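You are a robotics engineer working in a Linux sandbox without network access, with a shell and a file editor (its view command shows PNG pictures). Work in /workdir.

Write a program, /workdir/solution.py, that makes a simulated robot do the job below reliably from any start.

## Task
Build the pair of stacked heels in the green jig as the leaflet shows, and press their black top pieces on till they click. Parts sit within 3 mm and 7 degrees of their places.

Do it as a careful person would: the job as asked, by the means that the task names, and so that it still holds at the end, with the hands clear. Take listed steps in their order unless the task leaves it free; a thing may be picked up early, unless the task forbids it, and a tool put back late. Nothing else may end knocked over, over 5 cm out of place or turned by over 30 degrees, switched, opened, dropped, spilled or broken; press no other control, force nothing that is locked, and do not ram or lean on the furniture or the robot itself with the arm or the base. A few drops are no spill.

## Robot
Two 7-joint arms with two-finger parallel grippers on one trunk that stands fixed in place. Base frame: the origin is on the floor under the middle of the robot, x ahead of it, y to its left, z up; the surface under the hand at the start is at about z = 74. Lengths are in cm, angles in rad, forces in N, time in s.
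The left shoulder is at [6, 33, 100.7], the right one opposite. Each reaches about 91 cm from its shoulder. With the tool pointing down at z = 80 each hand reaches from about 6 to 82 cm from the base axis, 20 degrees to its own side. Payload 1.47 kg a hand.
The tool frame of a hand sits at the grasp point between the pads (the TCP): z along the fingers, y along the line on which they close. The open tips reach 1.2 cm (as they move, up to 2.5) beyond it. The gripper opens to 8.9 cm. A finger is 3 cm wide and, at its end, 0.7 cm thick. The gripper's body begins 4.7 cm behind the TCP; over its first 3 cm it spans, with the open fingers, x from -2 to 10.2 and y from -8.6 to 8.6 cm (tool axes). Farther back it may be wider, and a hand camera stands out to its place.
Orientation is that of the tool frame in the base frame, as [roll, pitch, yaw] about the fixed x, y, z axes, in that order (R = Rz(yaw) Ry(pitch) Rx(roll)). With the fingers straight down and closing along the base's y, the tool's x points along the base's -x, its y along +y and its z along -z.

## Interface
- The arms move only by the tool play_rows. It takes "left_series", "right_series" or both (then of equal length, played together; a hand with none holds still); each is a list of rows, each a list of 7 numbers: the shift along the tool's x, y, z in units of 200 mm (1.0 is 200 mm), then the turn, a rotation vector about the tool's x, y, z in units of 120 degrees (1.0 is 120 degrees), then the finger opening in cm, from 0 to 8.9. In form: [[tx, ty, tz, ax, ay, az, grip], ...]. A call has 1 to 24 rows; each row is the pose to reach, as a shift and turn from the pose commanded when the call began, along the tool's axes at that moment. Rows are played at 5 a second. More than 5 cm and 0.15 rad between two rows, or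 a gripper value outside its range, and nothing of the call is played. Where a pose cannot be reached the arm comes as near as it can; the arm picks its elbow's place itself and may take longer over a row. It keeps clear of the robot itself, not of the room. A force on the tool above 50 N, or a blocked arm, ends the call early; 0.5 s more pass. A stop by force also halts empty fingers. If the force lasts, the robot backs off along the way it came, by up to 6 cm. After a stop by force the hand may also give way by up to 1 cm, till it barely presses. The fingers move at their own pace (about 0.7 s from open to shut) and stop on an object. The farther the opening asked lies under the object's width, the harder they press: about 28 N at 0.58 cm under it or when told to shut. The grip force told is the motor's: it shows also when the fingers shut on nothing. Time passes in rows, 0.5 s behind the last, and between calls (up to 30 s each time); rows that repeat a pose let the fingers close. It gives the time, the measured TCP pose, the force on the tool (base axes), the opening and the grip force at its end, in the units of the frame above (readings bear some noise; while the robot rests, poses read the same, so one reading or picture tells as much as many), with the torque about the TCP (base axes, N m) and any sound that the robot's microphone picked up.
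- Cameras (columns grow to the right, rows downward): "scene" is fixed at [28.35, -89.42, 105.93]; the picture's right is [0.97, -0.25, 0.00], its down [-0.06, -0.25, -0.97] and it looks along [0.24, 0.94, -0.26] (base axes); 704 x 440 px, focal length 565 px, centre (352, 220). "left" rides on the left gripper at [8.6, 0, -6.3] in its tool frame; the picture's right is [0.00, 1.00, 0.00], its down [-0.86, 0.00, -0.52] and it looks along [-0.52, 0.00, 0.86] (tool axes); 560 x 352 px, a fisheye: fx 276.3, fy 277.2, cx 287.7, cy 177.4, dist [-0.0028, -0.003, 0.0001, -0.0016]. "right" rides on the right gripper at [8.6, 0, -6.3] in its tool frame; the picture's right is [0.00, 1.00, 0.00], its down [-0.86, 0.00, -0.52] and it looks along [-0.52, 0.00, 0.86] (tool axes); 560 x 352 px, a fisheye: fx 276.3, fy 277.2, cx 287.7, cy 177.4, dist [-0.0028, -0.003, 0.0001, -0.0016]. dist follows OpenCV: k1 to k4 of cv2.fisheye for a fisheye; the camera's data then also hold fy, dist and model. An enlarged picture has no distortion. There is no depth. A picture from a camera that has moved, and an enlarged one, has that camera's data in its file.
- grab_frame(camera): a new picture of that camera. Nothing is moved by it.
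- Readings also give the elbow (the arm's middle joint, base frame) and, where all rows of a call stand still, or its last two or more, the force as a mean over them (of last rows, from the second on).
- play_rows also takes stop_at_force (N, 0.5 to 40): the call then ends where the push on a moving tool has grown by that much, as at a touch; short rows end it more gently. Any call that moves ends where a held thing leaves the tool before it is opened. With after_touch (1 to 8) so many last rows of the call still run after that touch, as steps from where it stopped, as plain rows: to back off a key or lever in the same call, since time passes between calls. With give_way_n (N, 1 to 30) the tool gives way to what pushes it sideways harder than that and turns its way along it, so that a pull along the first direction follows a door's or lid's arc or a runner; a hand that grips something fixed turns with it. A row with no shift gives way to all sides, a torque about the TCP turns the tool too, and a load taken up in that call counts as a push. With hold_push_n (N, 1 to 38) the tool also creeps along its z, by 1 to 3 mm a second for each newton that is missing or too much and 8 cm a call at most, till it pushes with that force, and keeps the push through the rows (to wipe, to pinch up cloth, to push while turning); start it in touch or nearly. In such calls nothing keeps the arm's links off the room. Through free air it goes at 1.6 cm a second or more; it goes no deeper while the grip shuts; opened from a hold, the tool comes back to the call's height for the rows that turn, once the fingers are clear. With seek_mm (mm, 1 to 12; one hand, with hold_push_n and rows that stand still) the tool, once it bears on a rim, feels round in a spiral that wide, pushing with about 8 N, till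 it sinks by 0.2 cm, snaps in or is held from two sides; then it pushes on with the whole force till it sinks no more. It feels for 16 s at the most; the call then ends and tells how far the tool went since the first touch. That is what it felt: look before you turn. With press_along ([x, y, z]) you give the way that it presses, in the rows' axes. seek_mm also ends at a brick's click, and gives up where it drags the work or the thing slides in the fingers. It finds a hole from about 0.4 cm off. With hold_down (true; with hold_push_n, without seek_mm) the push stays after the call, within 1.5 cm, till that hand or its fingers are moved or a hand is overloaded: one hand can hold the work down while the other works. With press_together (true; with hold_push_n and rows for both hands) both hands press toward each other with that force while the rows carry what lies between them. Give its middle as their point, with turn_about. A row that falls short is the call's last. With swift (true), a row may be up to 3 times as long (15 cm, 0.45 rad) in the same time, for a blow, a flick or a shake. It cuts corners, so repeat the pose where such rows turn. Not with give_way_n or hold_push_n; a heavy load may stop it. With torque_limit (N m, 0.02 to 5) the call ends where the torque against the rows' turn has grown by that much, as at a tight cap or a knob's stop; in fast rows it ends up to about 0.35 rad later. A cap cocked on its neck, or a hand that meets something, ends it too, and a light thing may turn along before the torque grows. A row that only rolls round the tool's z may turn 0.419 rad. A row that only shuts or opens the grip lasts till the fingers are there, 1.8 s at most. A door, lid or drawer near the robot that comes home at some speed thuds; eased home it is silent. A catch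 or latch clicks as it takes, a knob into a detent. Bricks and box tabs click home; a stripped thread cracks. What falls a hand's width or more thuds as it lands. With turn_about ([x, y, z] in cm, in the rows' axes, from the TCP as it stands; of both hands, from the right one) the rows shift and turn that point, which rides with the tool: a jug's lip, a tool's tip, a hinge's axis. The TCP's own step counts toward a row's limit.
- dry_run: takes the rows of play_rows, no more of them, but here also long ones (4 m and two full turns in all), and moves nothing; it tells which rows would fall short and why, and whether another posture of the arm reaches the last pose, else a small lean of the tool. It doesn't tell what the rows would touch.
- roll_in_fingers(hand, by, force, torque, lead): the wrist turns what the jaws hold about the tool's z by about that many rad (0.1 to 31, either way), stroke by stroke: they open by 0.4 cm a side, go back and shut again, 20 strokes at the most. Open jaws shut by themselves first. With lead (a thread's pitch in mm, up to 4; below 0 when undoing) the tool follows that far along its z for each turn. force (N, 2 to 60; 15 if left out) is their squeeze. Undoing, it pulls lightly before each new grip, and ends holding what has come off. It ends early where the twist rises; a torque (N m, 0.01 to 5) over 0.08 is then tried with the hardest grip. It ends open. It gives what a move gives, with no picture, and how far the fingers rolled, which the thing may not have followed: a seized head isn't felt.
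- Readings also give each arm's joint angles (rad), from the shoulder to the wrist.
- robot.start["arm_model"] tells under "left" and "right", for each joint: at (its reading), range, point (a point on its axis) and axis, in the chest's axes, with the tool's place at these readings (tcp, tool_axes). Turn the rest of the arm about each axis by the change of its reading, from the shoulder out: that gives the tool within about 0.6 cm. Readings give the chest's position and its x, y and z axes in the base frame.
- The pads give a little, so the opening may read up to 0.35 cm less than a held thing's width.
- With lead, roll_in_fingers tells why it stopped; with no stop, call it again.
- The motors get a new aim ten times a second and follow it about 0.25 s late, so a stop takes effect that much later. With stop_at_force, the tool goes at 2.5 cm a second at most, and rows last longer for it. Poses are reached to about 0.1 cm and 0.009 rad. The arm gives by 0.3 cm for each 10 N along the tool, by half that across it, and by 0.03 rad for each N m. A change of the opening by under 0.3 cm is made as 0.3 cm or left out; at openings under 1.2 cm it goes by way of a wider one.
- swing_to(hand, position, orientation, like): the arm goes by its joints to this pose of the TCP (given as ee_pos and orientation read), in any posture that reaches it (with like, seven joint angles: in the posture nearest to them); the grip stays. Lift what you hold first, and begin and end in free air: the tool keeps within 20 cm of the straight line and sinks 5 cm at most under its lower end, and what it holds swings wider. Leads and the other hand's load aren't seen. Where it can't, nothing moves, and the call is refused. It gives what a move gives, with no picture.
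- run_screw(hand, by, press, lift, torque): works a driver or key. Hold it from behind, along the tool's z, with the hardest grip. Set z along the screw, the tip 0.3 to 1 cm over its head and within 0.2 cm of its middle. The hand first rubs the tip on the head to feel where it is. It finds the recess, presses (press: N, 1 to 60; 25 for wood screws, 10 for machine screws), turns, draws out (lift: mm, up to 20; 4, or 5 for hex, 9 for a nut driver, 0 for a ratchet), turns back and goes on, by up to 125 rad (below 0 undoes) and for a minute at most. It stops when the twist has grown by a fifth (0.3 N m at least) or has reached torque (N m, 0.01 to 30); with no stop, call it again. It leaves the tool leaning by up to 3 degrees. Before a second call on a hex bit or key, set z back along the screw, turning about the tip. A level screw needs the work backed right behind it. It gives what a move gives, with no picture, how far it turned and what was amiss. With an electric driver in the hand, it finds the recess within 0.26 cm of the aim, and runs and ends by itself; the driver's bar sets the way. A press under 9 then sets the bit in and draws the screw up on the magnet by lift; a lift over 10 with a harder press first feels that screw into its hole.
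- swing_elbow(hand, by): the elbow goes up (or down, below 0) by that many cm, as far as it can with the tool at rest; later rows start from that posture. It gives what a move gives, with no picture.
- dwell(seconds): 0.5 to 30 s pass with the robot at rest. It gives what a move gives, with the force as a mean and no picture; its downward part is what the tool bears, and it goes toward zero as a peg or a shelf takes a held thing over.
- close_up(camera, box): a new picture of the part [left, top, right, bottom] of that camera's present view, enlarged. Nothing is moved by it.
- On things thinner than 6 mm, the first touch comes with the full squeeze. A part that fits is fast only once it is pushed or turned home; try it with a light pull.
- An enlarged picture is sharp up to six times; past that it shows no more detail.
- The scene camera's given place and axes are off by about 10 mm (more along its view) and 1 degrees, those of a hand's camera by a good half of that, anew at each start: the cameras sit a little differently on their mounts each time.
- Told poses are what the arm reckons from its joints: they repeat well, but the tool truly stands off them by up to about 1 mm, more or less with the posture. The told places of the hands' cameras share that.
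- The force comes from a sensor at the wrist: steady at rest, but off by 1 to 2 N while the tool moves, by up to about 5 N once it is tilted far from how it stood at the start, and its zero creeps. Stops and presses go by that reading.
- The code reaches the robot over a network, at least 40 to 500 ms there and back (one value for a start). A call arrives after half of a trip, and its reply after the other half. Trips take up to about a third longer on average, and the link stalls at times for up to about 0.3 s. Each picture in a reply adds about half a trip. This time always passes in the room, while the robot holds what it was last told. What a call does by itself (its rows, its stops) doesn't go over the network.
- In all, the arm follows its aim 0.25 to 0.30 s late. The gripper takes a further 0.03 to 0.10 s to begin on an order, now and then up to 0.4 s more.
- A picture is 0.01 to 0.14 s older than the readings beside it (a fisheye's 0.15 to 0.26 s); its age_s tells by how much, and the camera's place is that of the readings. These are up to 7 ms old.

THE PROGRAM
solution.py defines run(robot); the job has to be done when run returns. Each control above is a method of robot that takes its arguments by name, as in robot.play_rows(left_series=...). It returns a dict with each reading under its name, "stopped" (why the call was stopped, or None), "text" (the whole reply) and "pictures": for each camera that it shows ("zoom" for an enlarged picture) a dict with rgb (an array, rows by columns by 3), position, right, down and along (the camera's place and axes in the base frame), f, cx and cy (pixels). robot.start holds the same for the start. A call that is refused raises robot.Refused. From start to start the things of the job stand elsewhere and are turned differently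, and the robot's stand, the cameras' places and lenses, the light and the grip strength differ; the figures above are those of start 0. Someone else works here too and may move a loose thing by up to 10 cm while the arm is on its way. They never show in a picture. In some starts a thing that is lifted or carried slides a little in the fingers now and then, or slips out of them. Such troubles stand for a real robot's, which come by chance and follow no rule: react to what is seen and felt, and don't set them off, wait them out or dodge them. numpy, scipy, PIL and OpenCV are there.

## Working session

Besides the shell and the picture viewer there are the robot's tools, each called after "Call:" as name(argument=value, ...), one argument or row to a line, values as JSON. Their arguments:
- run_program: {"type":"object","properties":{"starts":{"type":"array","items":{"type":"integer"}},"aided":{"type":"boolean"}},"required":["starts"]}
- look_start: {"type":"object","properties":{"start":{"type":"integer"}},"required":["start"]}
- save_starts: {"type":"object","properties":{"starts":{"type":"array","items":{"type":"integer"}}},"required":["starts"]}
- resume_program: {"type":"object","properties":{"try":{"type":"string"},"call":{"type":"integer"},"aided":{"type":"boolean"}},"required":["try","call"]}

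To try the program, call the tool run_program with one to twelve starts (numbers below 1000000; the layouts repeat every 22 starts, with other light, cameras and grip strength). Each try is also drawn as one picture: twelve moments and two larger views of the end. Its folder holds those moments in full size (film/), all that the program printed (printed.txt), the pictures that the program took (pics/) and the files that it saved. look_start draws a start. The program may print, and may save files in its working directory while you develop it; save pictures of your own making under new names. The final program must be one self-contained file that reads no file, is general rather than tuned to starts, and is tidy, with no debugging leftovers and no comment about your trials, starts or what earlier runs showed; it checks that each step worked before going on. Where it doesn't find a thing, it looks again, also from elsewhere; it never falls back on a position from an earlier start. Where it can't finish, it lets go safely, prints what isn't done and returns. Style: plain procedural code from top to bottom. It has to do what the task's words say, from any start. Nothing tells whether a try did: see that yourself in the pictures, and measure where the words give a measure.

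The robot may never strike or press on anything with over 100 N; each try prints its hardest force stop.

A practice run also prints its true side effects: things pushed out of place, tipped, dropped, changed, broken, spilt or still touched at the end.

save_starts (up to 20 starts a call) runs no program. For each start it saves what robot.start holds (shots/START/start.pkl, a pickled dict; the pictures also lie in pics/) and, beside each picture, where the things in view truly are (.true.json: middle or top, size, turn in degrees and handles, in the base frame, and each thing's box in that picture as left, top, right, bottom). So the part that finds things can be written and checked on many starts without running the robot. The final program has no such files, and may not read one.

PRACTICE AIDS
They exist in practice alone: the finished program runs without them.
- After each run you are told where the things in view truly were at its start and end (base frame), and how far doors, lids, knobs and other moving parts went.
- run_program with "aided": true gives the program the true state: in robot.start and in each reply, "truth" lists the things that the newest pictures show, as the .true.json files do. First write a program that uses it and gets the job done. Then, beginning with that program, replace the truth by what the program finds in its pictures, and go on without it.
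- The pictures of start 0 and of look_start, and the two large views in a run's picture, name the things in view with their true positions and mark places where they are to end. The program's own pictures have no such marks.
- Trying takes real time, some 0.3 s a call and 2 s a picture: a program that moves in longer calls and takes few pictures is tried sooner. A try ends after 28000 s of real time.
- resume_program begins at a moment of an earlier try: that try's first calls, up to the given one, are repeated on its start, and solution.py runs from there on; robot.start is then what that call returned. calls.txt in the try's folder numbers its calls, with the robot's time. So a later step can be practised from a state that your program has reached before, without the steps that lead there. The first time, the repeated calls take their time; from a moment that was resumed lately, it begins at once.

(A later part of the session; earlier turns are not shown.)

```bash
cd /workdir; sed -n '/mount right/,$p' runs/007_start3/log.txt | grep -v 'found \[' | cut -c1-330 | head -130
```

```text
[45 94] mount right (-0.11 0.06 0.50 | -0.2 -0.3 0.8) jig (61.31 -15.02 75.40 | 0.0 0.0 -90.1)
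[45 94] ===== seat right 3.0279736354270463 (73.22 -26.71 75.52 | 0.1 0.0 156.9) (61.23 -21.09 76.65 | 0.0 0.0 -90.1) (0.00 0.05 1.23 | 180.0 0.0 180.0)
[46 94]   . play_ l 24  [41.36, 32.93, 95.09] F [-0.4, 0.3, 0.2] gap 8.89 0.0 
[47 115]   . play_ l 8  [35.97, 45.97, 97.91] F [-0.5, 0.2, 0.0] gap 8.89 0.0 
[48 118]   . play_ r 15  [73.23, -26.71, 82.67] F [0.1, -0.3, 0.2] gap 7.28 0.1 
[50 121] part seat (73.22 -26.71 75.52 | 0.1 0.0 156.9) (73.19 -26.69 75.44 | 0.1 0.2 156.9) 0.92 [('heel seat', [73.0, -26.7, 74.7], 157.0, 0)]
[51 121]   . play_ r 4  [73.14, -26.79, 79.2] F [0.0, -0.1, 0.4] gap 7.28 0.2 
[52 125]   . play_ r 2  [73.21, -26.73, 79.23] F [-0.1, -0.2, 0.1] gap 7.28 0.0 
[53 126]   . play_ r 2  [73.12, -26.65, 79.28] F [-0.1, -0.3, 0.2] gap 7.28 0.0 
[54 127]   . play_ r 2  [73.15, -26.74, 79.19] F [0.2, -0.5, 0.1] gap 7.28 0.0 
[55 128]   . play_ r 9 {'stop_at_force': 6} [73.21, -26.76, 76.7] F [0.1, -0.6, -0.1] gap 7.28 0.1 
[55 130] short -0.03380038410601571
[56 130]   . play_ r 3  [73.22, -26.75, 76.72] F [0.2, -0.4, 0.1] gap 5.67 27.1 
[56 133] gripped 5.692498399558232 5.67 (0.01 -0.01 -0.02 | -0.0 0.1 -0.0)
[57 133]   . play_ r 6  [73.16, -26.76, 79.19] F [0.0, -0.2, -0.7] gap 5.67 27.7 
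[58 134]   . play_ r 22  [61.22, -25.99, 83.93] F [0.3, -0.2, -0.3] gap 5.67 27.5 
[60 140] held seat (0.12 0.05 -0.03 | -0.0 0.1 -0.3) 0.90 at (61.23 -26.17 82.68 | 0.3 -0.0 -90.8) [('heel seat', [61.2, -26.2, 82.0], -91.0, 0)]
[60 140] pocket (61.30 -21.02 75.40 | 0.0 0.0 -90.1) (61.33 -21.07 75.42 | 0.0 0.0 -90.9) 0.70
[61 140]   . play_ r 5  [61.35, -20.88, 83.95] F [-0.2, -0.1, -0.2] gap 5.67 26.9 
[62 142]   . play_ r 7  [61.33, -20.87, 78.82] F [0.1, -0.2, -0.4] gap 5.67 26.8 
[63 144]   . play_ r 2  [61.33, -20.87, 78.81] F [0.3, -0.2, -0.4] gap 5.67 27.5 
[64 145]   . play_ r 2  [61.3, -20.91, 78.69] F [0.0, -0.3, -0.3] gap 5.67 27.0 
[65 146]   . play_ r 2  [61.32, -20.9, 78.79] F [0.1, -0.3, -0.3] gap 5.67 27.5 
[65 147] above (-0.00 -0.01 0.00 | -0.1 -0.0 0.5)
[66 147]   . play_ r 8 {'stop_at_force': 5} [61.34, -20.9, 77.73] F [-0.2, -0.3, 0.7] gap 5.67 27.3 
[66 149] short -0.16480446021055856
[67 149]   . play_ r 3  [61.35, -20.9, 77.73] F [0.2, -0.1, 0.2] gap 7.28 0.1 
[68 151]   . play_ r 7  [61.34, -20.93, 83.77] F [0.4, -0.3, 0.1] gap 7.28 0.1 
[69 153] placed seat (61.33 -21.07 76.65 | 0.0 0.0 -90.9) (61.36 -21.15 76.39 | -0.0 -0.3 -90.8) 0.91 [('heel seat', [61.3, -21.1, 75.7], -91.0, 0)]
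[69 153] ===== seat right 2.9985793219313868 (73.22 -26.71 75.52 | 0.1 0.0 156.9) (61.24 -9.09 76.65 | 0.0 0.0 -90.1) (0.00 0.05 1.23 | 180.0 0.0 180.0)
[70 153]   . play_ r 19  [73.21, -26.72, 82.67] F [0.1, -0.1, 0.3] gap 7.28 0.1 
[72 158] part seat (73.22 -26.71 75.52 | 0.1 0.0 156.9) (73.25 -26.68 75.49 | 0.1 0.1 158.6) 0.22 []
[73 158]   . play_ r 4  [73.21, -26.74, 79.21] F [0.2, -0.5, 0.1] gap 7.28 0.1 
[74 161]   . play_ r 2  [73.26, -26.74, 79.27] F [0.1, -0.3, 0.1] gap 7.28 0.2 
[75 162]   . play_ r 2  [73.24, -26.68, 79.19] F [0.1, -0.3, 0.2] gap 7.28 0.1 
[76 163]   . play_ r 2  [73.25, -26.68, 79.21] F [0.2, -0.4, 0.2] gap 7.28 0.0 
[77 164]   . play_ r 9 {'stop_at_force': 6} [73.19, -26.8, 76.73] F [0.3, -0.2, 0.2] gap 7.28 0.1 
[77 167] short -0.003800384106014576
[78 167]   . play_ r 3  [73.2, -26.78, 76.75] F [0.2, -0.2, 0.2] gap 4.99 0.1 
[78 168] gripped 5.692498399558232 4.99 (0.00 -0.02 -0.02 | -0.3 -0.2 0.1)
[79 168]   . play_ r 6  [73.27, -26.73, 79.3] F [0.3, -0.4, 0.2] gap 4.99 0.0 
[80 170]   . play_ r 21  [61.35, -14.05, 83.95] F [0.0, -0.2, 0.2] gap 4.99 0.1 
[82 175] held seat (-0.09 0.06 -0.01 | -0.1 1.4 -0.4) 0.31 at (61.29 -13.95 82.69 | -0.3 1.4 -90.6) []
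[82 175] pocket (61.32 -9.02 75.40 | 0.0 0.0 -90.1) (61.35 -9.07 75.37 | 0.1 0.1 -90.1) 0.74
[83 175]   . play_ r 5  [61.44, -9.15, 83.91] F [0.2, -0.3, -0.2] gap 4.99 0.0 
[84 177]   . play_ r 7  [61.43, -9.11, 78.86] F [0.3, -0.1, -0.2] gap 4.99 0.0 
[85 179]   . play_ r 2  [61.34, -9.18, 78.75] F [0.2, -0.1, 0.1] gap 4.99 0.0 
[86 180]   . play_ r 2  [61.47, -9.09, 78.89] F [0.0, -0.3, 0.2] gap 4.99 0.1 
[87 182]   . play_ r 2  [61.4, -9.15, 78.79] F [0.1, -0.1, 0.0] gap 4.99 0.1 
[87 183] above (-0.02 -0.01 0.02 | 0.2 0.4 -0.5)
[88 183]   . play_ r 8 {'stop_at_force': 5} [61.41, -9.1, 77.85] F [-0.6, -0.9, 3.5] gap 4.99 1.0 
[88 185] short -0.0564928351953114
[89 185]   . play_ r 3  [61.4, -9.12, 77.65] F [0.1, -0.1, 0.1] gap 7.33 0.1 
[90 187]   . play_ r 7  [61.36, -9.12, 83.68] F [0.4, -0.4, 0.0] gap 7.33 0.1 
[91 189] placed seat (61.35 -9.07 76.65 | 0.0 0.0 -90.1) (61.49 -8.97 76.72 | -3.9 0.1 -90.5) 0.39 []
[91 189] ===== dowel right 1.146324461383243 (66.13 -35.28 79.22 | 0.0 0.4 7.8) (60.83 -19.99 80.25 | 0.0 0.0 67.9) (0.70 0.00 0.68 | 180.0 0.0 0.0)
[92 189]   . play_ r 14  [66.79, -35.19, 86.04] F [0.3, -0.5, -0.1] gap 1.95 0.1 
[94 196] holder (66.45 -37.76 76.02 | 0.4 -0.0 97.8) (66.43 -37.83 75.94 | 0.2 0.1 97.9) 0.87
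[94 196] tip (66.09 -35.35 79.14 | 0.0 0.4 7.8) (66.09 -35.35 79.14 | -0.1 0.4 7.8) 0.85 [('heel dowel', [65.9, -35.3, 76.9], -82.0, 0)]
[95 196]   . play_ r 4  [66.78, -35.24, 82.36] F [0.2, -0.1, 0.2] gap 1.95 0.0 
[96 200]   . play_ r 9 {'stop_at_force': 6} [66.71, -35.21, 79.91] F [0.1, -0.2, 0.2] gap 1.95 0.0 
[96 202] short 0.006092630721340697
[97 202]   . play_ r 3  [66.71, -35.22, 79.93] F [0.2, -0.1, 0.4] gap 0.81 27.9 
[97 204] gripped 0.8 0.81 (-0.00 0.01 -0.02 | -0.0 0.1 -0.0)
[98 204]   . play_ r 6  [66.83, -35.21, 82.4] F [0.1, -0.3, 0.0] gap 0.81 28.0 
[99 206]   . play_ r 13  [59.11, -24.06, 86.55] F [0.2, -0.3, 0.2] gap 0.81 27.5 
[101 209] held dowel (-0.02 -0.05 -0.00 | -0.1 0.2 -0.0) 0.85 at (58.94 -24.71 85.84 | -0.3 0.2 67.9) [('heel dowel', [58.8, -24.7, 83.6], -22.0, 0)]
[101 209] seat (61.30 -21.02 76.50 | 0.0 0.0 -90.1) (61.38 -21.14 76.47 | -0.0 -0.1 -90.9) 0.83 [('heel seat', [61.3, -21.1, 75.7], -91.0, 0)]
[102 209]   . play_ r 5  [61.23, -19.43, 86.46] F [0.4, -0.4, 0.0] gap 0.81 28.1 
[103 211]   . play_ r 5  [61.11, -19.36, 82.46] F [0.3, -0.2, 0.2] gap 0.81 27.9 
[104 213]   . play_ r 2  [61.16, -19.44, 82.45] F [0.0, -0.3, 0.1] gap 0.81 27.2 
[105 214]   . play_ r 2  [61.28, -19.35, 82.47] F [0.3, -0.1, -0.1] gap 0.81 27.9 
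[106 215]   . play_ r 2  [61.08, -19.35, 82.44] F [0.5, -0.4, 0.1] gap 0.81 28.2 
[106 216] above (0.00 -0.10 0.02 | -0.3 -0.2 0.0)
[107 216]   . play_ r 14 {'stop_at_force': 5} [61.17, -19.38, 80.7] F [0.4, -0.3, 0.4] gap 0.81 28.4 ["stopped in row 14 (right hand): the force on the tool changed by as much as was asked; the commanded pose now lies on the row's line, as far along as "]
[107 220] short -0.2621426614867829
[108 220]   . play_ r 13 {'stop_at_force': 12} [61.23, -19.35, 80.68] F [0.4, -0.2, 0.6] gap 0.81 27.9 ["stopped in row 10 (right hand): the force on the tool changed by as much as was asked; the commanded pose now lies on the row's line, as far along as "]
[108 222] pressed 12 -0.28214266148677325 
[109 222]   . play_ r 13 {'stop_at_force': 25} [61.26, -19.3, 80.53] F [-5.8, -0.4, 17.4] gap 0.81 28.4 
[109 226] pressed 25 -0.43214266148677893 
[111 226]   . play_ r 3  [61.28, -19.29, 80.53] F [0.2, -0.4, 0.0] gap 1.95 0.2 
[112 228]   . play_ r 7  [61.11, -19.48, 85.5] F [0.1, -0.2, -0.2] gap 1.95 0.0 
[113 230] placed dowel (61.00 -20.03 80.25 | 0.0 0.0 67.9) (61.06 -19.91 80.05 | -0.1 -0.2 67.9) 0.88 [('heel seat', [61.3, -21.1, 75.7], -90.0, 0), ('heel dowel', [60.9, -20.0, 77.7], -22.0, 0)]
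[113 230] ===== dowel right 1.1489960695839012 (66.81 -40.24 79.22 | -0.1 0.4 -14.2) (60.83 -22.19 80.25 | 0.0 0.0 67.9) (-0.70 0.00 0.68 | 180.0 0.0 0.0)
[114 230]   . play_ r 13  [66.23, -40.07, 85.94] F [0.7, -0.2, 0.2] gap 1.95 0.1 
[116 235] holder (66.45 -37.76 76.02 | 0.4 -0.0 97.8) (66.47 -37.85 75.94 | 0.2 -0.1 97.3) 0.91
[116 235] tip (66.80 -40.34 79.14 | -0.1 0.4 -14.2) (66.78 -40.30 79.15 | -0.2 0.4 -14.2) 0.84 [('heel dowel', [66.7, -40.3, 76.9], -83.0, 0)]
[117 235]   . play_ r 4  [66.04, -40.1, 82.38] F [0.0, -0.2, 0.1] gap 1.95 0.1 
[118 238]   . play_ r 2  [66.04, -40.08, 82.41] F [0.0, -0.2, 0.1] gap 1.95 0.0 
[119 240]   . play_ r 2  [66.12, -40.18, 82.38] F [0.2, -0.1, -0.1] gap 1.95 0.1 
[120 241]   . play_ r 2  [66.13, -40.17, 82.38] F [0.3, -0.3, -0.2] gap 1.95 0.0 
[121 242]   . play_ r 9 {'stop_at_force': 6} [66.07, -40.09, 79.94] F [0.2, -0.4, 0.1] gap 1.95 0.1 
[121 244] short 0.03796586801681201
[122 244]   . play_ r 3  [66.07, -40.1, 79.94] F [0.1, -0.4, 0.0] gap 0.81 27.6 
[122 246] gripped 0.8 0.81 (0.00 0.01 -0.00 | -0.0 0.0 0.1)
[123 246]   . play_ r 6  [66.14, -40.15, 82.39] F [0.2, -0.5, -0.2] gap 0.81 27.3 
[124 248]   . play_ r 16  [58.66, -27.48, 86.5] F [0.0, -0.4, 0.2] gap 0.81 27.4 
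[126 252] held dowel (-0.03 -0.07 -0.02 | 0.1 0.1 0.0) 0.83 at (59.01 -26.87 85.75 | 0.1 0.3 67.9) [('heel dowel', [58.8, -26.9, 83.5], 0.0, 0)]
[126 252] seat (61.30 -21.02 76.50 | 0.0 0.0 -90.1) (61.43 -21.15 76.44 | 0.0 0.0 -90.4) 0.85 [('heel seat', [61.3, -21.1, 75.7], -90.0, 0), ('heel dowel', [60.9, -20.0, 77.7], -22.0, 0)]
[127 252]   . play_ r 5  [60.67, -22.86, 86.59] F [0.2, -0.4, 0.1] gap 0.81 28.0 
[128 254]   . play_ r 6  [60.65, -22.87, 82.46] F [0.2, -0.6, 0.2] gap 0.81 27.9 
[128 256] above (-0.01 -0.02 0.03 | 0.1 0.0 -0.0)
[129 256]   . play_ r 14 {'stop_at_force': 5} [60.66, -22.82, 80.7] F [0.3, -0.2, 0.5] gap 0.81 28.0 ["stopped in row 14 (right hand): the force on the tool changed by as much as was asked; the commanded pose now lies on the row's line, as far along as "]
[129 260] short -0.29025442733867235
[130 260]   . play_ r 13 {'stop_at_force': 12} [60.7, -22.84, 80.71] F [0.2, -0.2, 0.4] gap 0.81 27.8 ["stopped in row 9 (right hand): the force on the tool changed by as much as was asked; the commanded pose now lies on the row's line, as far along as t"]
[130 262] pressed 12 -0.2802544273386758 
[131 262]   . play_ r 13 {'stop_at_force': 25} [60.77, -22.79, 80.53] F [-6.1, 0.3, 17.4] gap 0.81 28.1 
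[131 266] pressed 25 -0.4602544273386684 
[133 266]   . play_ r 3  [60.73, -22.83, 80.54] F [0.1, -0.1, -0.2] gap 1.95 0.1 
[134 268]   . play_ r 7  [60.65, -22.84, 85.48] F [0.3, -0.1, -0.3] gap 1.95 0.0 
[135 270] placed dowel (61.02 -22.25 80.25 | 0.0 0.0 67.9) (61.07 -22.16 80.09 | 0.0 0.4 67.9) 0.83 [('heel seat', [61.3, -21.1, 75.7], -90.0, 0), ('heel dowel', [60.9, -22.2, 77.7], 0.0, 0)]
[135 270] ===== dowel left 1.3176893836824584 (73.29 10.75 79.27 | -0.1 -0.0 -19.0) (60.84 -7.99 80.25 | 0.0 0.0 -68.1) (-0.70 0.00 0.68 | 180.0 0.0 0.0)
[136 270]   . play_ r 16  [35.91, -45.89, 97.96] F [0.5, -0.2, -0.1] gap 1.95 0.0 
[137 275]   . play_ l 16  [72.61, 11.07, 85.93] F [-0.2, -0.2, 0.5] gap 1.95 0.0 
[139 279] holder (74.38 8.50 76.07 | 0.1 0.1 116.0) (74.32 8.42 76.08 | 0.2 0.1 115.9) 0.92
[139 279] tip (73.24 10.67 79.28 | -0.1 -0.0 -19.0) (73.23 10.66 79.27 | -0.2 -0.0 -19.0) 0.86 [('heel dowel', [73.2, 10.7, 76.9], -64.0, 0)]
[140 279]   . play_ l 4  [72.59, 10.86, 82.44] F [-1.0, 0.1, 0.6] gap 1.95 0.1 
[141 282]   . play_ l 2  [72.56, 10.85, 82.47] F [-0.4, -0.2, 0.1] gap 1.95 0.0 
[142 283]   . play_ l 2  [72.56, 10.91, 82.45] F [-0.4, -0.2, -0.2] gap 1.95 0.0 
[143 284]   . play_ l 2  [72.58, 10.9, 82.45] F [-0.6, -0.1, -0.1] gap 1.95 0.0 
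[144 285]   . play_ l 9 {'stop_at_force': 6} [72.55, 10.92, 79.95] F [-0.6, -0.1, 0.4] gap 1.95 0.0 
[144 288] short 0.0019442577698498553
[145 288]   . play_ l 3  [72.54, 10.93, 79.95] F [-0.4, -0.2, 0.3] gap 0.81 27.4 
[145 289] gripped 0.8 0.81 (-0.01 -0.01 0.00 | 0.4 0.3 0.0)
[146 289]   . play_ l 6  [72.52, 10.87, 82.47] F [-0.6, 0.2, 0.7] gap 0.81 27.7 
[147 291]   . play_ l 12  [58.72, -2.61, 86.42] F [-0.8, 0.2, 0.5] gap 0.81 28.1 
[149 294] held dowel (0.02 0.03 -0.04 | 0.3 -0.5 -0.0) 0.87 at (59.00 -3.31 85.69 | 0.2 -0.4 -68.0) [('heel dowel', [59.0, -3.3, 83.4], -113.0, 1)]
[149 294] seat (61.24 -9.09 76.65 | 0.0 0.0 -90.1) (61.27 -9.15 76.37 | 0.0 -0.1 -90.2) 0.41 []
[150 294]   . play_ l 5  [60.58, -7.34, 86.56] F [-0.5, 0.3, 0.0] gap 0.81 27.5 
[151 296]   . play_ l 6  [60.64, -7.39, 82.5] F [-0.6, 0.3, 0.2] gap 0.81 27.8 
```

```bash
cd /workdir; sed -n '/===== brown/,$p' runs/007_start10/log.txt | grep -v 'found \[' | grep -v '\. play_ . [0-9]*  ' | sed 's/the force on the tool changed by.*along//' | cut -c1-260 | head -120
```

```text
[183 359] ===== brown right 1.0447159435831181 (55.08 -21.94 74.98 | 0.2 0.3 -65.6) (61.26 6.02 77.68 | 0.0 0.0 -90.0) (0.00 -0.03 1.37 | 180.0 0.0 180.0)
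[187 369] part brown (55.08 -21.94 74.98 | 0.2 0.3 -65.6) (55.12 -22.00 74.92 | 0.5 -0.0 -65.9) 0.81 [('heel lift', [55.0, -22.0, 74.5], -66.0, 0)]
[189 372]   . play_ r 9 {'stop_at_force': 6} [55.13, -21.99, 76.41] F [0.0, -0.1, -0.3] gap 7.17 0.0 
[189 375] short 0.040292739209803585
[190 377] gripped 5.542886413374187 5.56 (0.01 0.00 -0.00 | 0.0 0.0 -0.0)
[194 382] held brown (-0.04 0.14 0.01 | 0.3 0.2 -0.1) 0.74 at (61.46 1.03 82.21 | 0.1 0.6 -90.0) [('heel lift', [61.4, 1.0, 81.8], -90.0, 0)]
[194 382] below (61.29 6.15 76.13 | 0.1 0.1 -90.2) 0.42 [('heel dowel', [60.9, 5.0, 77.3], -20.0, 0), ('heel dowel', [60.9, 7.3, 77.3], -21.0, 0)]
[194 382] tip (60.90 7.25 80.13 | 0.0 0.0 0.0) (61.00 7.34 80.10 | -0.1 -0.0 0.0) 0.71
[194 382] tip (60.89 5.05 80.13 | 0.0 0.0 0.0) (61.01 5.18 79.87 | -0.0 0.0 -0.0) 0.80
[199 389] above (-0.02 0.05 -0.05 | -0.5 -0.2 0.4)
[200 389]   . play_ r 24 {'stop_at_force': 5} [61.13, 6.19, 79.77] F [-0.2, -0.2, -0.5] gap 5.56 22.4 
[201 395]   . play_ r 6 {'stop_at_force': 5} [61.19, 6.1, 78.84] F [0.2, -0.3, -0.4] gap 5.56 21.6 
[201 397] short -0.24680723847185676
[204 401] placed brown (61.29 6.15 77.68 | 0.0 0.0 -90.2) (61.29 6.05 77.25 | 8.6 -5.2 -92.9) 0.32 [('heel dowel', [60.8, 5.0, 77.3], -12.0, 0), ('heel dowel', [60.9, 7.2, 77.3], -12.0, 0), ('heel lift', [61.2, 6.1, 75.5], -91.0, 0)]
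[204 401] ===== brown left 1.0613580845220056 (39.77 36.47 75.04 | 0.1 0.0 -102.4) (61.26 -5.98 77.68 | 0.0 0.0 -90.0) (0.00 -0.03 1.37 | 180.0 0.0 0.0)
[208 411] part brown (39.77 36.47 75.04 | 0.1 0.0 -102.4) (39.75 36.45 75.14 | 0.0 -0.0 -102.9) 0.78 [('heel lift', [39.7, 36.4, 74.5], -103.0, 0)]
[213 418]   . play_ l 9 {'stop_at_force': 6} [39.76, 36.45, 76.31] F [-0.7, -0.1, -0.5] gap 7.1 0.0 
[213 421] short -0.05970726079019073
[214 422] gripped 5.542886413374186 5.56 (-0.01 -0.01 -0.02 | 0.1 0.0 0.0)
[218 429] held brown (-0.05 0.10 0.04 | -0.1 -0.2 0.3) 0.84 at (61.33 -0.96 82.32 | -0.3 -0.3 -89.8) [('heel lift', [61.2, -1.0, 81.8], -90.0, 0)]
[218 429] below (61.12 -6.04 76.79 | -0.1 -0.0 -91.4) 0.66 [('heel dowel', [60.9, -5.0, 78.0], -170.0, 5), ('heel dowel', [60.9, -7.2, 78.0], -171.0, 7), ('heel seat', [61.1, -6.1, 76.0], -91.0, 5)]
[218 429] tip (60.75 -4.93 80.28 | 0.0 0.0 0.0) (60.65 -5.02 80.11 | 0.0 0.1 0.0) 0.34
[218 429] tip (60.69 -7.13 80.28 | 0.0 0.0 0.0) (60.56 -7.13 80.25 | 0.0 -0.1 -0.0) 0.31
[222 435] above (-0.01 -0.01 -0.03 | 0.3 0.1 -0.2)
[223 435]   . play_ l 24 {'stop_at_force': 5} [61.11, -6.15, 82.55] F [-0.9, 0.0, 0.6] gap 5.56 21.8 ["stopped in row 8 (left hand):  as th"]
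[223 437] short 3.5788422205443196
[226 441] placed brown (61.12 -6.04 77.68 | 0.0 0.0 -91.4) (61.29 -6.11 77.51 | -6.5 -6.6 -90.6) 0.57 [('heel dowel', [61.0, -5.0, 78.0], -170.0, 9), ('heel dowel', [60.9, -7.2, 78.0], -171.0, 9), ('heel lift', [60.0, -5.6, 79.6], -93.0, 85), ('heel seat', [61
[226 441] ===== tan right 0.8294560096495782 (37.61 6.28 74.98 | 0.2 -0.1 169.3) (61.26 -5.98 78.68 | 0.0 0.0 -90.0) (0.00 -0.10 1.40 | 180.0 0.0 180.0)
[230 451] part tan (37.61 6.28 74.98 | 0.2 -0.1 169.3) (37.61 6.30 74.96 | -0.2 -0.0 169.5) 0.88 [('heel lift', [37.6, 6.4, 74.5], 169.0, 0)]
[235 458]   . play_ r 9 {'stop_at_force': 6} [37.62, 6.39, 76.43] F [0.1, -0.3, -0.2] gap 7.17 0.0 
[235 460] short 0.03399116407852887
[236 462] gripped 5.39327442719014 5.39 (0.01 -0.02 -0.04 | 0.0 0.0 0.0)
[240 469] held tan (0.06 0.01 -0.04 | 0.3 -0.1 -0.4) 0.82 at (61.30 -11.12 82.04 | 0.3 0.1 -90.4) [('heel lift', [61.2, -11.2, 81.6], -90.0, 0)]
[240 469] below (61.24 -5.89 77.24 | 0.0 0.0 -91.5) 0.47 [('heel dowel', [61.0, -5.0, 78.0], -170.0, 9), ('heel dowel', [61.0, -7.2, 78.0], -170.0, 9), ('heel lift', [60.1, -5.6, 79.7], -86.0, 74), ('heel seat', [61.1, -6.1, 76.0], -91.0, 5)]
[240 469] tip (60.87 -4.78 80.13 | 0.0 0.0 0.0) (60.87 -4.77 80.10 | -0.0 0.1 -0.0) 0.26
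[240 469] tip (60.81 -6.98 80.13 | 0.0 0.0 0.0) (60.90 -6.97 80.10 | 0.0 0.1 0.0) 0.34
[245 476] above (-0.06 -0.04 -0.04 | -0.2 0.1 0.1)
[246 476]   . play_ r 23 {'stop_at_force': 5} [61.25, -5.89, 82.71] F [0.2, -0.7, 0.9] gap 5.39 22.2 ["stopped in row 9 (right hand):  as t"]
[246 479] short 2.518119277302108
[249 483] placed tan (61.24 -5.89 78.68 | 0.0 0.0 -91.5) (61.46 -6.21 78.17 | 0.4 -0.7 -91.3) 0.39 [('heel dowel', [61.0, -5.0, 78.0], -170.0, 9), ('heel dowel', [61.0, -7.2, 78.0], -170.0, 9), ('heel lift', [60.4, -6.4, 80.1], -95.0, 79), ('heel seat', [61.2,
[249 483] ===== tan right 0.8054266996951994 (37.61 6.28 74.98 | 0.2 -0.1 169.3) (61.26 6.02 78.68 | 0.0 0.0 -90.0) (0.00 -0.10 1.40 | 180.0 0.0 180.0)
[252 488] part tan (37.61 6.28 74.98 | 0.2 -0.1 169.3) (37.70 6.28 75.03 | 0.2 -0.2 171.2) 0.22 []
[257 494]   . play_ r 9 {'stop_at_force': 6} [37.64, 6.37, 76.37] F [0.3, -0.4, -0.3] gap 7.0 0.0 
[257 497] short -0.026008835921473406
[258 498] gripped 5.39327442719014 4.69 (0.00 0.01 -0.01 | -0.0 0.0 -0.0)
[262 505] held tan (0.07 -0.01 -0.00 | 0.0 0.6 -0.1) 0.35 at (61.27 0.87 82.31 | 0.1 0.5 -90.3) []
[262 505] below (61.25 6.13 77.53 | -0.0 0.0 -89.0) 0.32 [('heel dowel', [60.8, 5.0, 77.3], -12.0, 0), ('heel dowel', [60.9, 7.2, 77.3], -12.0, 0), ('heel lift', [61.2, 6.1, 75.5], -91.0, 0)]
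[262 505] tip (60.83 7.23 80.13 | 0.0 0.0 0.0) (60.94 7.31 80.13 | -0.1 -0.0 0.0) 0.70
[262 505] tip (60.87 5.03 80.13 | 0.0 0.0 0.0) (60.92 5.17 79.87 | -0.1 0.0 -0.0) 0.77
[266 511] above (-0.01 0.02 0.05 | -0.1 -0.1 -0.2)
[267 511]   . play_ r 22 {'stop_at_force': 5} [61.21, 6.11, 79.82] F [0.5, -0.7, -0.3] gap 4.69 0.0 
[267 516] short -0.24511125919337645
[270 520] placed tan (61.25 6.13 78.68 | 0.0 0.0 -89.0) (61.28 6.26 78.70 | -4.9 -0.9 -89.6) 0.31 [('heel dowel', [60.8, 5.0, 77.3], -12.0, 0), ('heel dowel', [60.9, 7.2, 77.3], -12.0, 0), ('heel lift', [61.2, 6.1, 75.5], -91.0, 0)]
[270 520] ===== red left 0.8630548184663496 (55.50 46.05 75.02 | -0.3 -0.1 98.7) (61.26 -5.98 79.68 | 0.0 0.0 -90.0) (0.00 -0.18 1.42 | 180.0 0.0 0.0)
[274 529] part red (55.50 46.05 75.02 | -0.3 -0.1 98.7) (55.46 46.14 75.09 | -0.2 -0.4 99.4) 0.81 [('heel lift', [55.6, 46.2, 74.5], 99.0, 0)]
[279 535]   . play_ l 9 {'stop_at_force': 6} [55.69, 46.13, 76.41] F [-1.2, -0.3, -0.2] gap 6.83 0.1 
[279 538] short -0.008450633849093947
[280 540] gripped 5.243662441006093 5.25 (0.01 -0.03 0.01 | 0.0 0.0 -0.0)
[285 550] held red (-0.00 0.04 0.04 | 0.0 -0.6 0.1) 0.82 at (61.17 -1.03 82.34 | 0.1 -0.6 -90.0) [('heel lift', [60.9, -1.1, 81.8], -90.0, 0)]
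[285 550] below (61.56 -5.99 78.66 | 0.0 -0.0 -90.5) 0.26 [('heel dowel', [61.0, -5.0, 78.0], -170.0, 9), ('heel dowel', [61.0, -7.2, 78.0], -170.0, 9), ('heel lift', [60.4, -6.4, 80.1], -95.0, 79), ('heel seat', [61.2, -6.1, 76.0], -91.0, 5)]
[285 550] tip (61.17 -4.89 80.28 | 0.0 0.0 0.0) (61.13 -4.94 80.20 | 0.0 0.0 0.0) 0.30
[285 550] tip (61.15 -7.09 80.28 | 0.0 0.0 0.0) (61.10 -7.11 80.24 | -0.0 -0.0 0.0) 0.27
[287 554] above (0.01 -0.01 -0.06 | -0.1 -0.1 0.1)
[288 554]   . play_ l 16 {'stop_at_force': 5} [61.32, -6.03, 80.78] F [-1.6, 0.1, -0.5] gap 5.25 21.9 
[288 558] short -0.26515159907904434
[291 562] placed red (61.56 -5.99 79.68 | 0.0 0.0 -90.5) (61.61 -5.73 79.24 | 6.0 3.6 -89.7) 0.35 [('heel dowel', [61.0, -5.0, 77.7], -169.0, 5), ('heel dowel', [61.0, -7.2, 77.7], -169.0, 5), ('heel lift', [61.2, -6.1, 77.5], -91.0, 11), ('heel seat', [61.3, 
[291 562] ===== red right 0.8773169262434974 (70.14 -32.53 75.01 | -0.1 0.3 -90.3) (61.26 6.02 79.68 | 0.0 0.0 -90.0) (0.00 -0.18 1.42 | 180.0 0.0 180.0)
[295 572] part red (70.14 -32.53 75.01 | -0.1 0.3 -90.3) (70.11 -32.53 74.93 | -0.0 0.4 -90.8) 0.82 [('heel lift', [69.9, -32.6, 74.5], -91.0, 0)]
[300 578]   . play_ r 9 {'stop_at_force': 6} [69.96, -32.54, 76.4] F [0.0, -0.4, -0.2] gap 7.0 0.1 
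[300 581] short -0.018450633849084852
[301 583] gripped 5.2436624410060935 5.25 (-0.00 -0.01 0.02 | 0.0 0.0 -0.0)
[305 589] held red (0.04 0.09 -0.04 | 0.4 0.7 -1.0) 0.76 at (61.15 0.96 82.03 | 0.3 0.4 -90.5) [('heel lift', [60.9, 0.9, 81.6], -91.0, 0)]
[305 589] below (61.20 6.07 78.51 | 0.0 -0.0 -87.6) 0.21 [('heel dowel', [60.8, 5.0, 77.3], -12.0, 0), ('heel dowel', [60.9, 7.2, 77.3], -12.0, 0), ('heel lift', [61.2, 6.1, 75.5], -91.0, 0)]
[305 589] tip (60.75 7.15 80.13 | 0.0 0.0 0.0) (60.91 7.31 80.09 | -0.1 0.0 -0.0) 0.69
[305 589] tip (60.84 4.95 80.13 | 0.0 0.0 0.0) (60.84 4.89 80.26 | 0.0 -0.1 -0.0) 0.43
[307 592] above (-0.01 0.01 -0.05 | 0.1 -0.1 0.2)
[308 592]   . play_ r 16 {'stop_at_force': 5} [60.99, 6.14, 80.88] F [0.2, -0.5, -0.4] gap 5.25 21.3 
[308 596] short -0.22218273500027125
[311 600] placed red (61.20 6.07 79.68 | 0.0 0.0 -87.6) (61.18 5.87 79.28 | 1.6 2.9 -89.7) 0.27 [('heel dowel', [60.8, 5.0, 77.3], 11.0, 0), ('heel dowel', [60.8, 7.2, 77.3], -11.0, 0), ('heel lift', [61.2, 6.1, 75.5], -90.0, 0), ('heel lift', [61.0, 6.1, 76.5
[311 600] ===== top right 0.8272689243322464 (43.85 22.96 75.01 | -0.3 -0.0 174.8) (61.26 -5.98 80.68 | 0.0 0.0 -90.0) (0.00 -0.25 1.44 | 180.0 0.0 180.0)
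[314 605] part top (43.85 22.96 75.01 | -0.3 -0.0 174.8) (43.78 22.91 75.01 | 0.1 0.0 174.1) 0.85 [('top piece', [43.8, 23.2, 74.5], 174.0, 0)]
[319 612]   . play_ r 9 {'stop_at_force': 6} [43.77, 23.19, 76.49] F [0.0, -0.1, 0.0] gap 6.83 0.1 
[319 614] short 0.049107568223305975
[320 616] gripped 5.094050454822047 4.93 (-0.01 0.03 0.01 | 0.2 0.4 -0.0)
[324 623] held top (-0.07 0.01 0.04 | 0.2 0.1 0.4) 0.70 at (61.33 -10.89 82.14 | 0.1 0.3 -89.5) [('top piece', [61.1, -11.0, 81.6], -90.0, 0)]
[324 623] below (61.26 -5.93 79.50 | 0.0 -0.0 -87.9) 0.40 [('heel dowel', [61.0, -5.0, 77.7], -169.0, 5), ('heel dowel', [61.0, -7.2, 77.7], -169.0, 5), ('heel lift', [61.2, -6.1, 77.5], -91.0, 11), ('heel seat', [61.3, -6.0, 75.7], -90.0, 0)]
[324 623] tip (60.81 -4.84 80.13 | 0.0 0.0 0.0) (60.66 -4.81 80.17 | -0.0 -0.0 0.0) 0.29
[324 623] tip (60.90 -7.04 80.13 | 0.0 0.0 0.0) (61.14 -7.09 80.30 | -0.0 0.1 -0.0) 0.61
[329 630] above (0.01 -0.07 -0.05 | 0.1 0.1 -0.1)
[330 630]   . play_ r 10 {'stop_at_force': 5} [61.03, -6.02, 82.45] F [0.0, -0.1, 1.2] gap 5.08 19.0 ["stopped in row 10 (right hand):  as "]
[330 633] short 0.33001140419986824
[331 633]   . play_ r 19 {'stop_at_force': 12} [61.39, -5.99, 82.4] F [-0.9, -0.5, 1.5] gap 5.08 19.8 ["stopped in row 14 (right hand):  as "]
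[331 636] pressed 12 0.28001140419986825 time: 636.3
left_ee_pos: [36.07, 46.02, 98.0]
left_orientation: [-3.14, -0.007, 0.494]
left_contact_force: [-1.3, -0.2, -0.3]
left_moment: [0.03, -0.19, 0.01]
left_finger_gap: 6.83
left_finger_force: 0.0
left_joint angles: [-2.238, 1.056, 2.203, 2.405, -0.784, 1.548, 0.826]
left_elbow: [-5.48, 54.52, 117.79]
right_ee_pos: [61.39, -5.99, 82.4]
right_orientation: [3.14, -0.005, 1.595]
right_contact_force: [-0.9, -0.5, 1.5]
right_moment: [0.03, 0.01, -0.02]
right_finger_gap: 5.08
right_finger_force: 19.8
right_joint angles: [0.583, 0.646, -0.164, 1.562, 0.127, 0.939, -1.22]
right_elbow: [24.7, -2
[332 636]   . play_ r 19 {'stop_at_force': 20} [61.66, -5.98, 82.28] F [0.7, -1.4, 20.7] gap 5.08 19.0 
[332 641] pressed 20 0.1600114041998637 
[333 641]   . play_ r 18 {'stop_at_force': 30} [61.16, -5.97, 81.06] F [1.6, -1.7, 25.8] gap 5.04 26.4 ['heard: snap']
[333 645] pressed 30 -1.0599885958001352 
[334 645]   . play_ r 5 {'stop_at_force': 39} [61.14, -5.95, 80.93] F [0.8, -1.7, 29.9] gap 5.04 26.5 
[334 647] pressed 39 -1.1899885958001306 
[338 652] placed top (61.26 -5.93 80.68 | 0.0 0.0 -87.9) (61.24 -5.89 80.55 | -0.1 -0.1 -88.5) 0.83 [('heel dowel', [60.8, -4.9, 77.7], -168.0, 0), ('heel dowel', [60.8, -7.1, 77.7], -168.0, 0), ('heel lift', [61.1, -6.0, 77.0], -90.0, 0), ('heel seat', [61.2,
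[338 652] ===== top right 0.8032084987718724 (43.85 22.96 75.01 | -0.3 -0.0 174.8) (61.26 6.02 80.68 | 0.0 0.0 -90.0) (0.00 -0.25 1.44 | 180.0 0.0 180.0)
[341 657] part top (43.85 22.96 75.01 | -0.3 -0.0 174.8) (43.88 22.93 75.08 | -0.3 -0.1 176.1) 0.23 []
[346 663]   . play_ r 9 {'stop_at_force': 6} [43.8, 23.14, 76.45] F [-0.1, 0.0, -0.5] gap 6.68 0.0 
[346 666] short 0.009107568223313933
```

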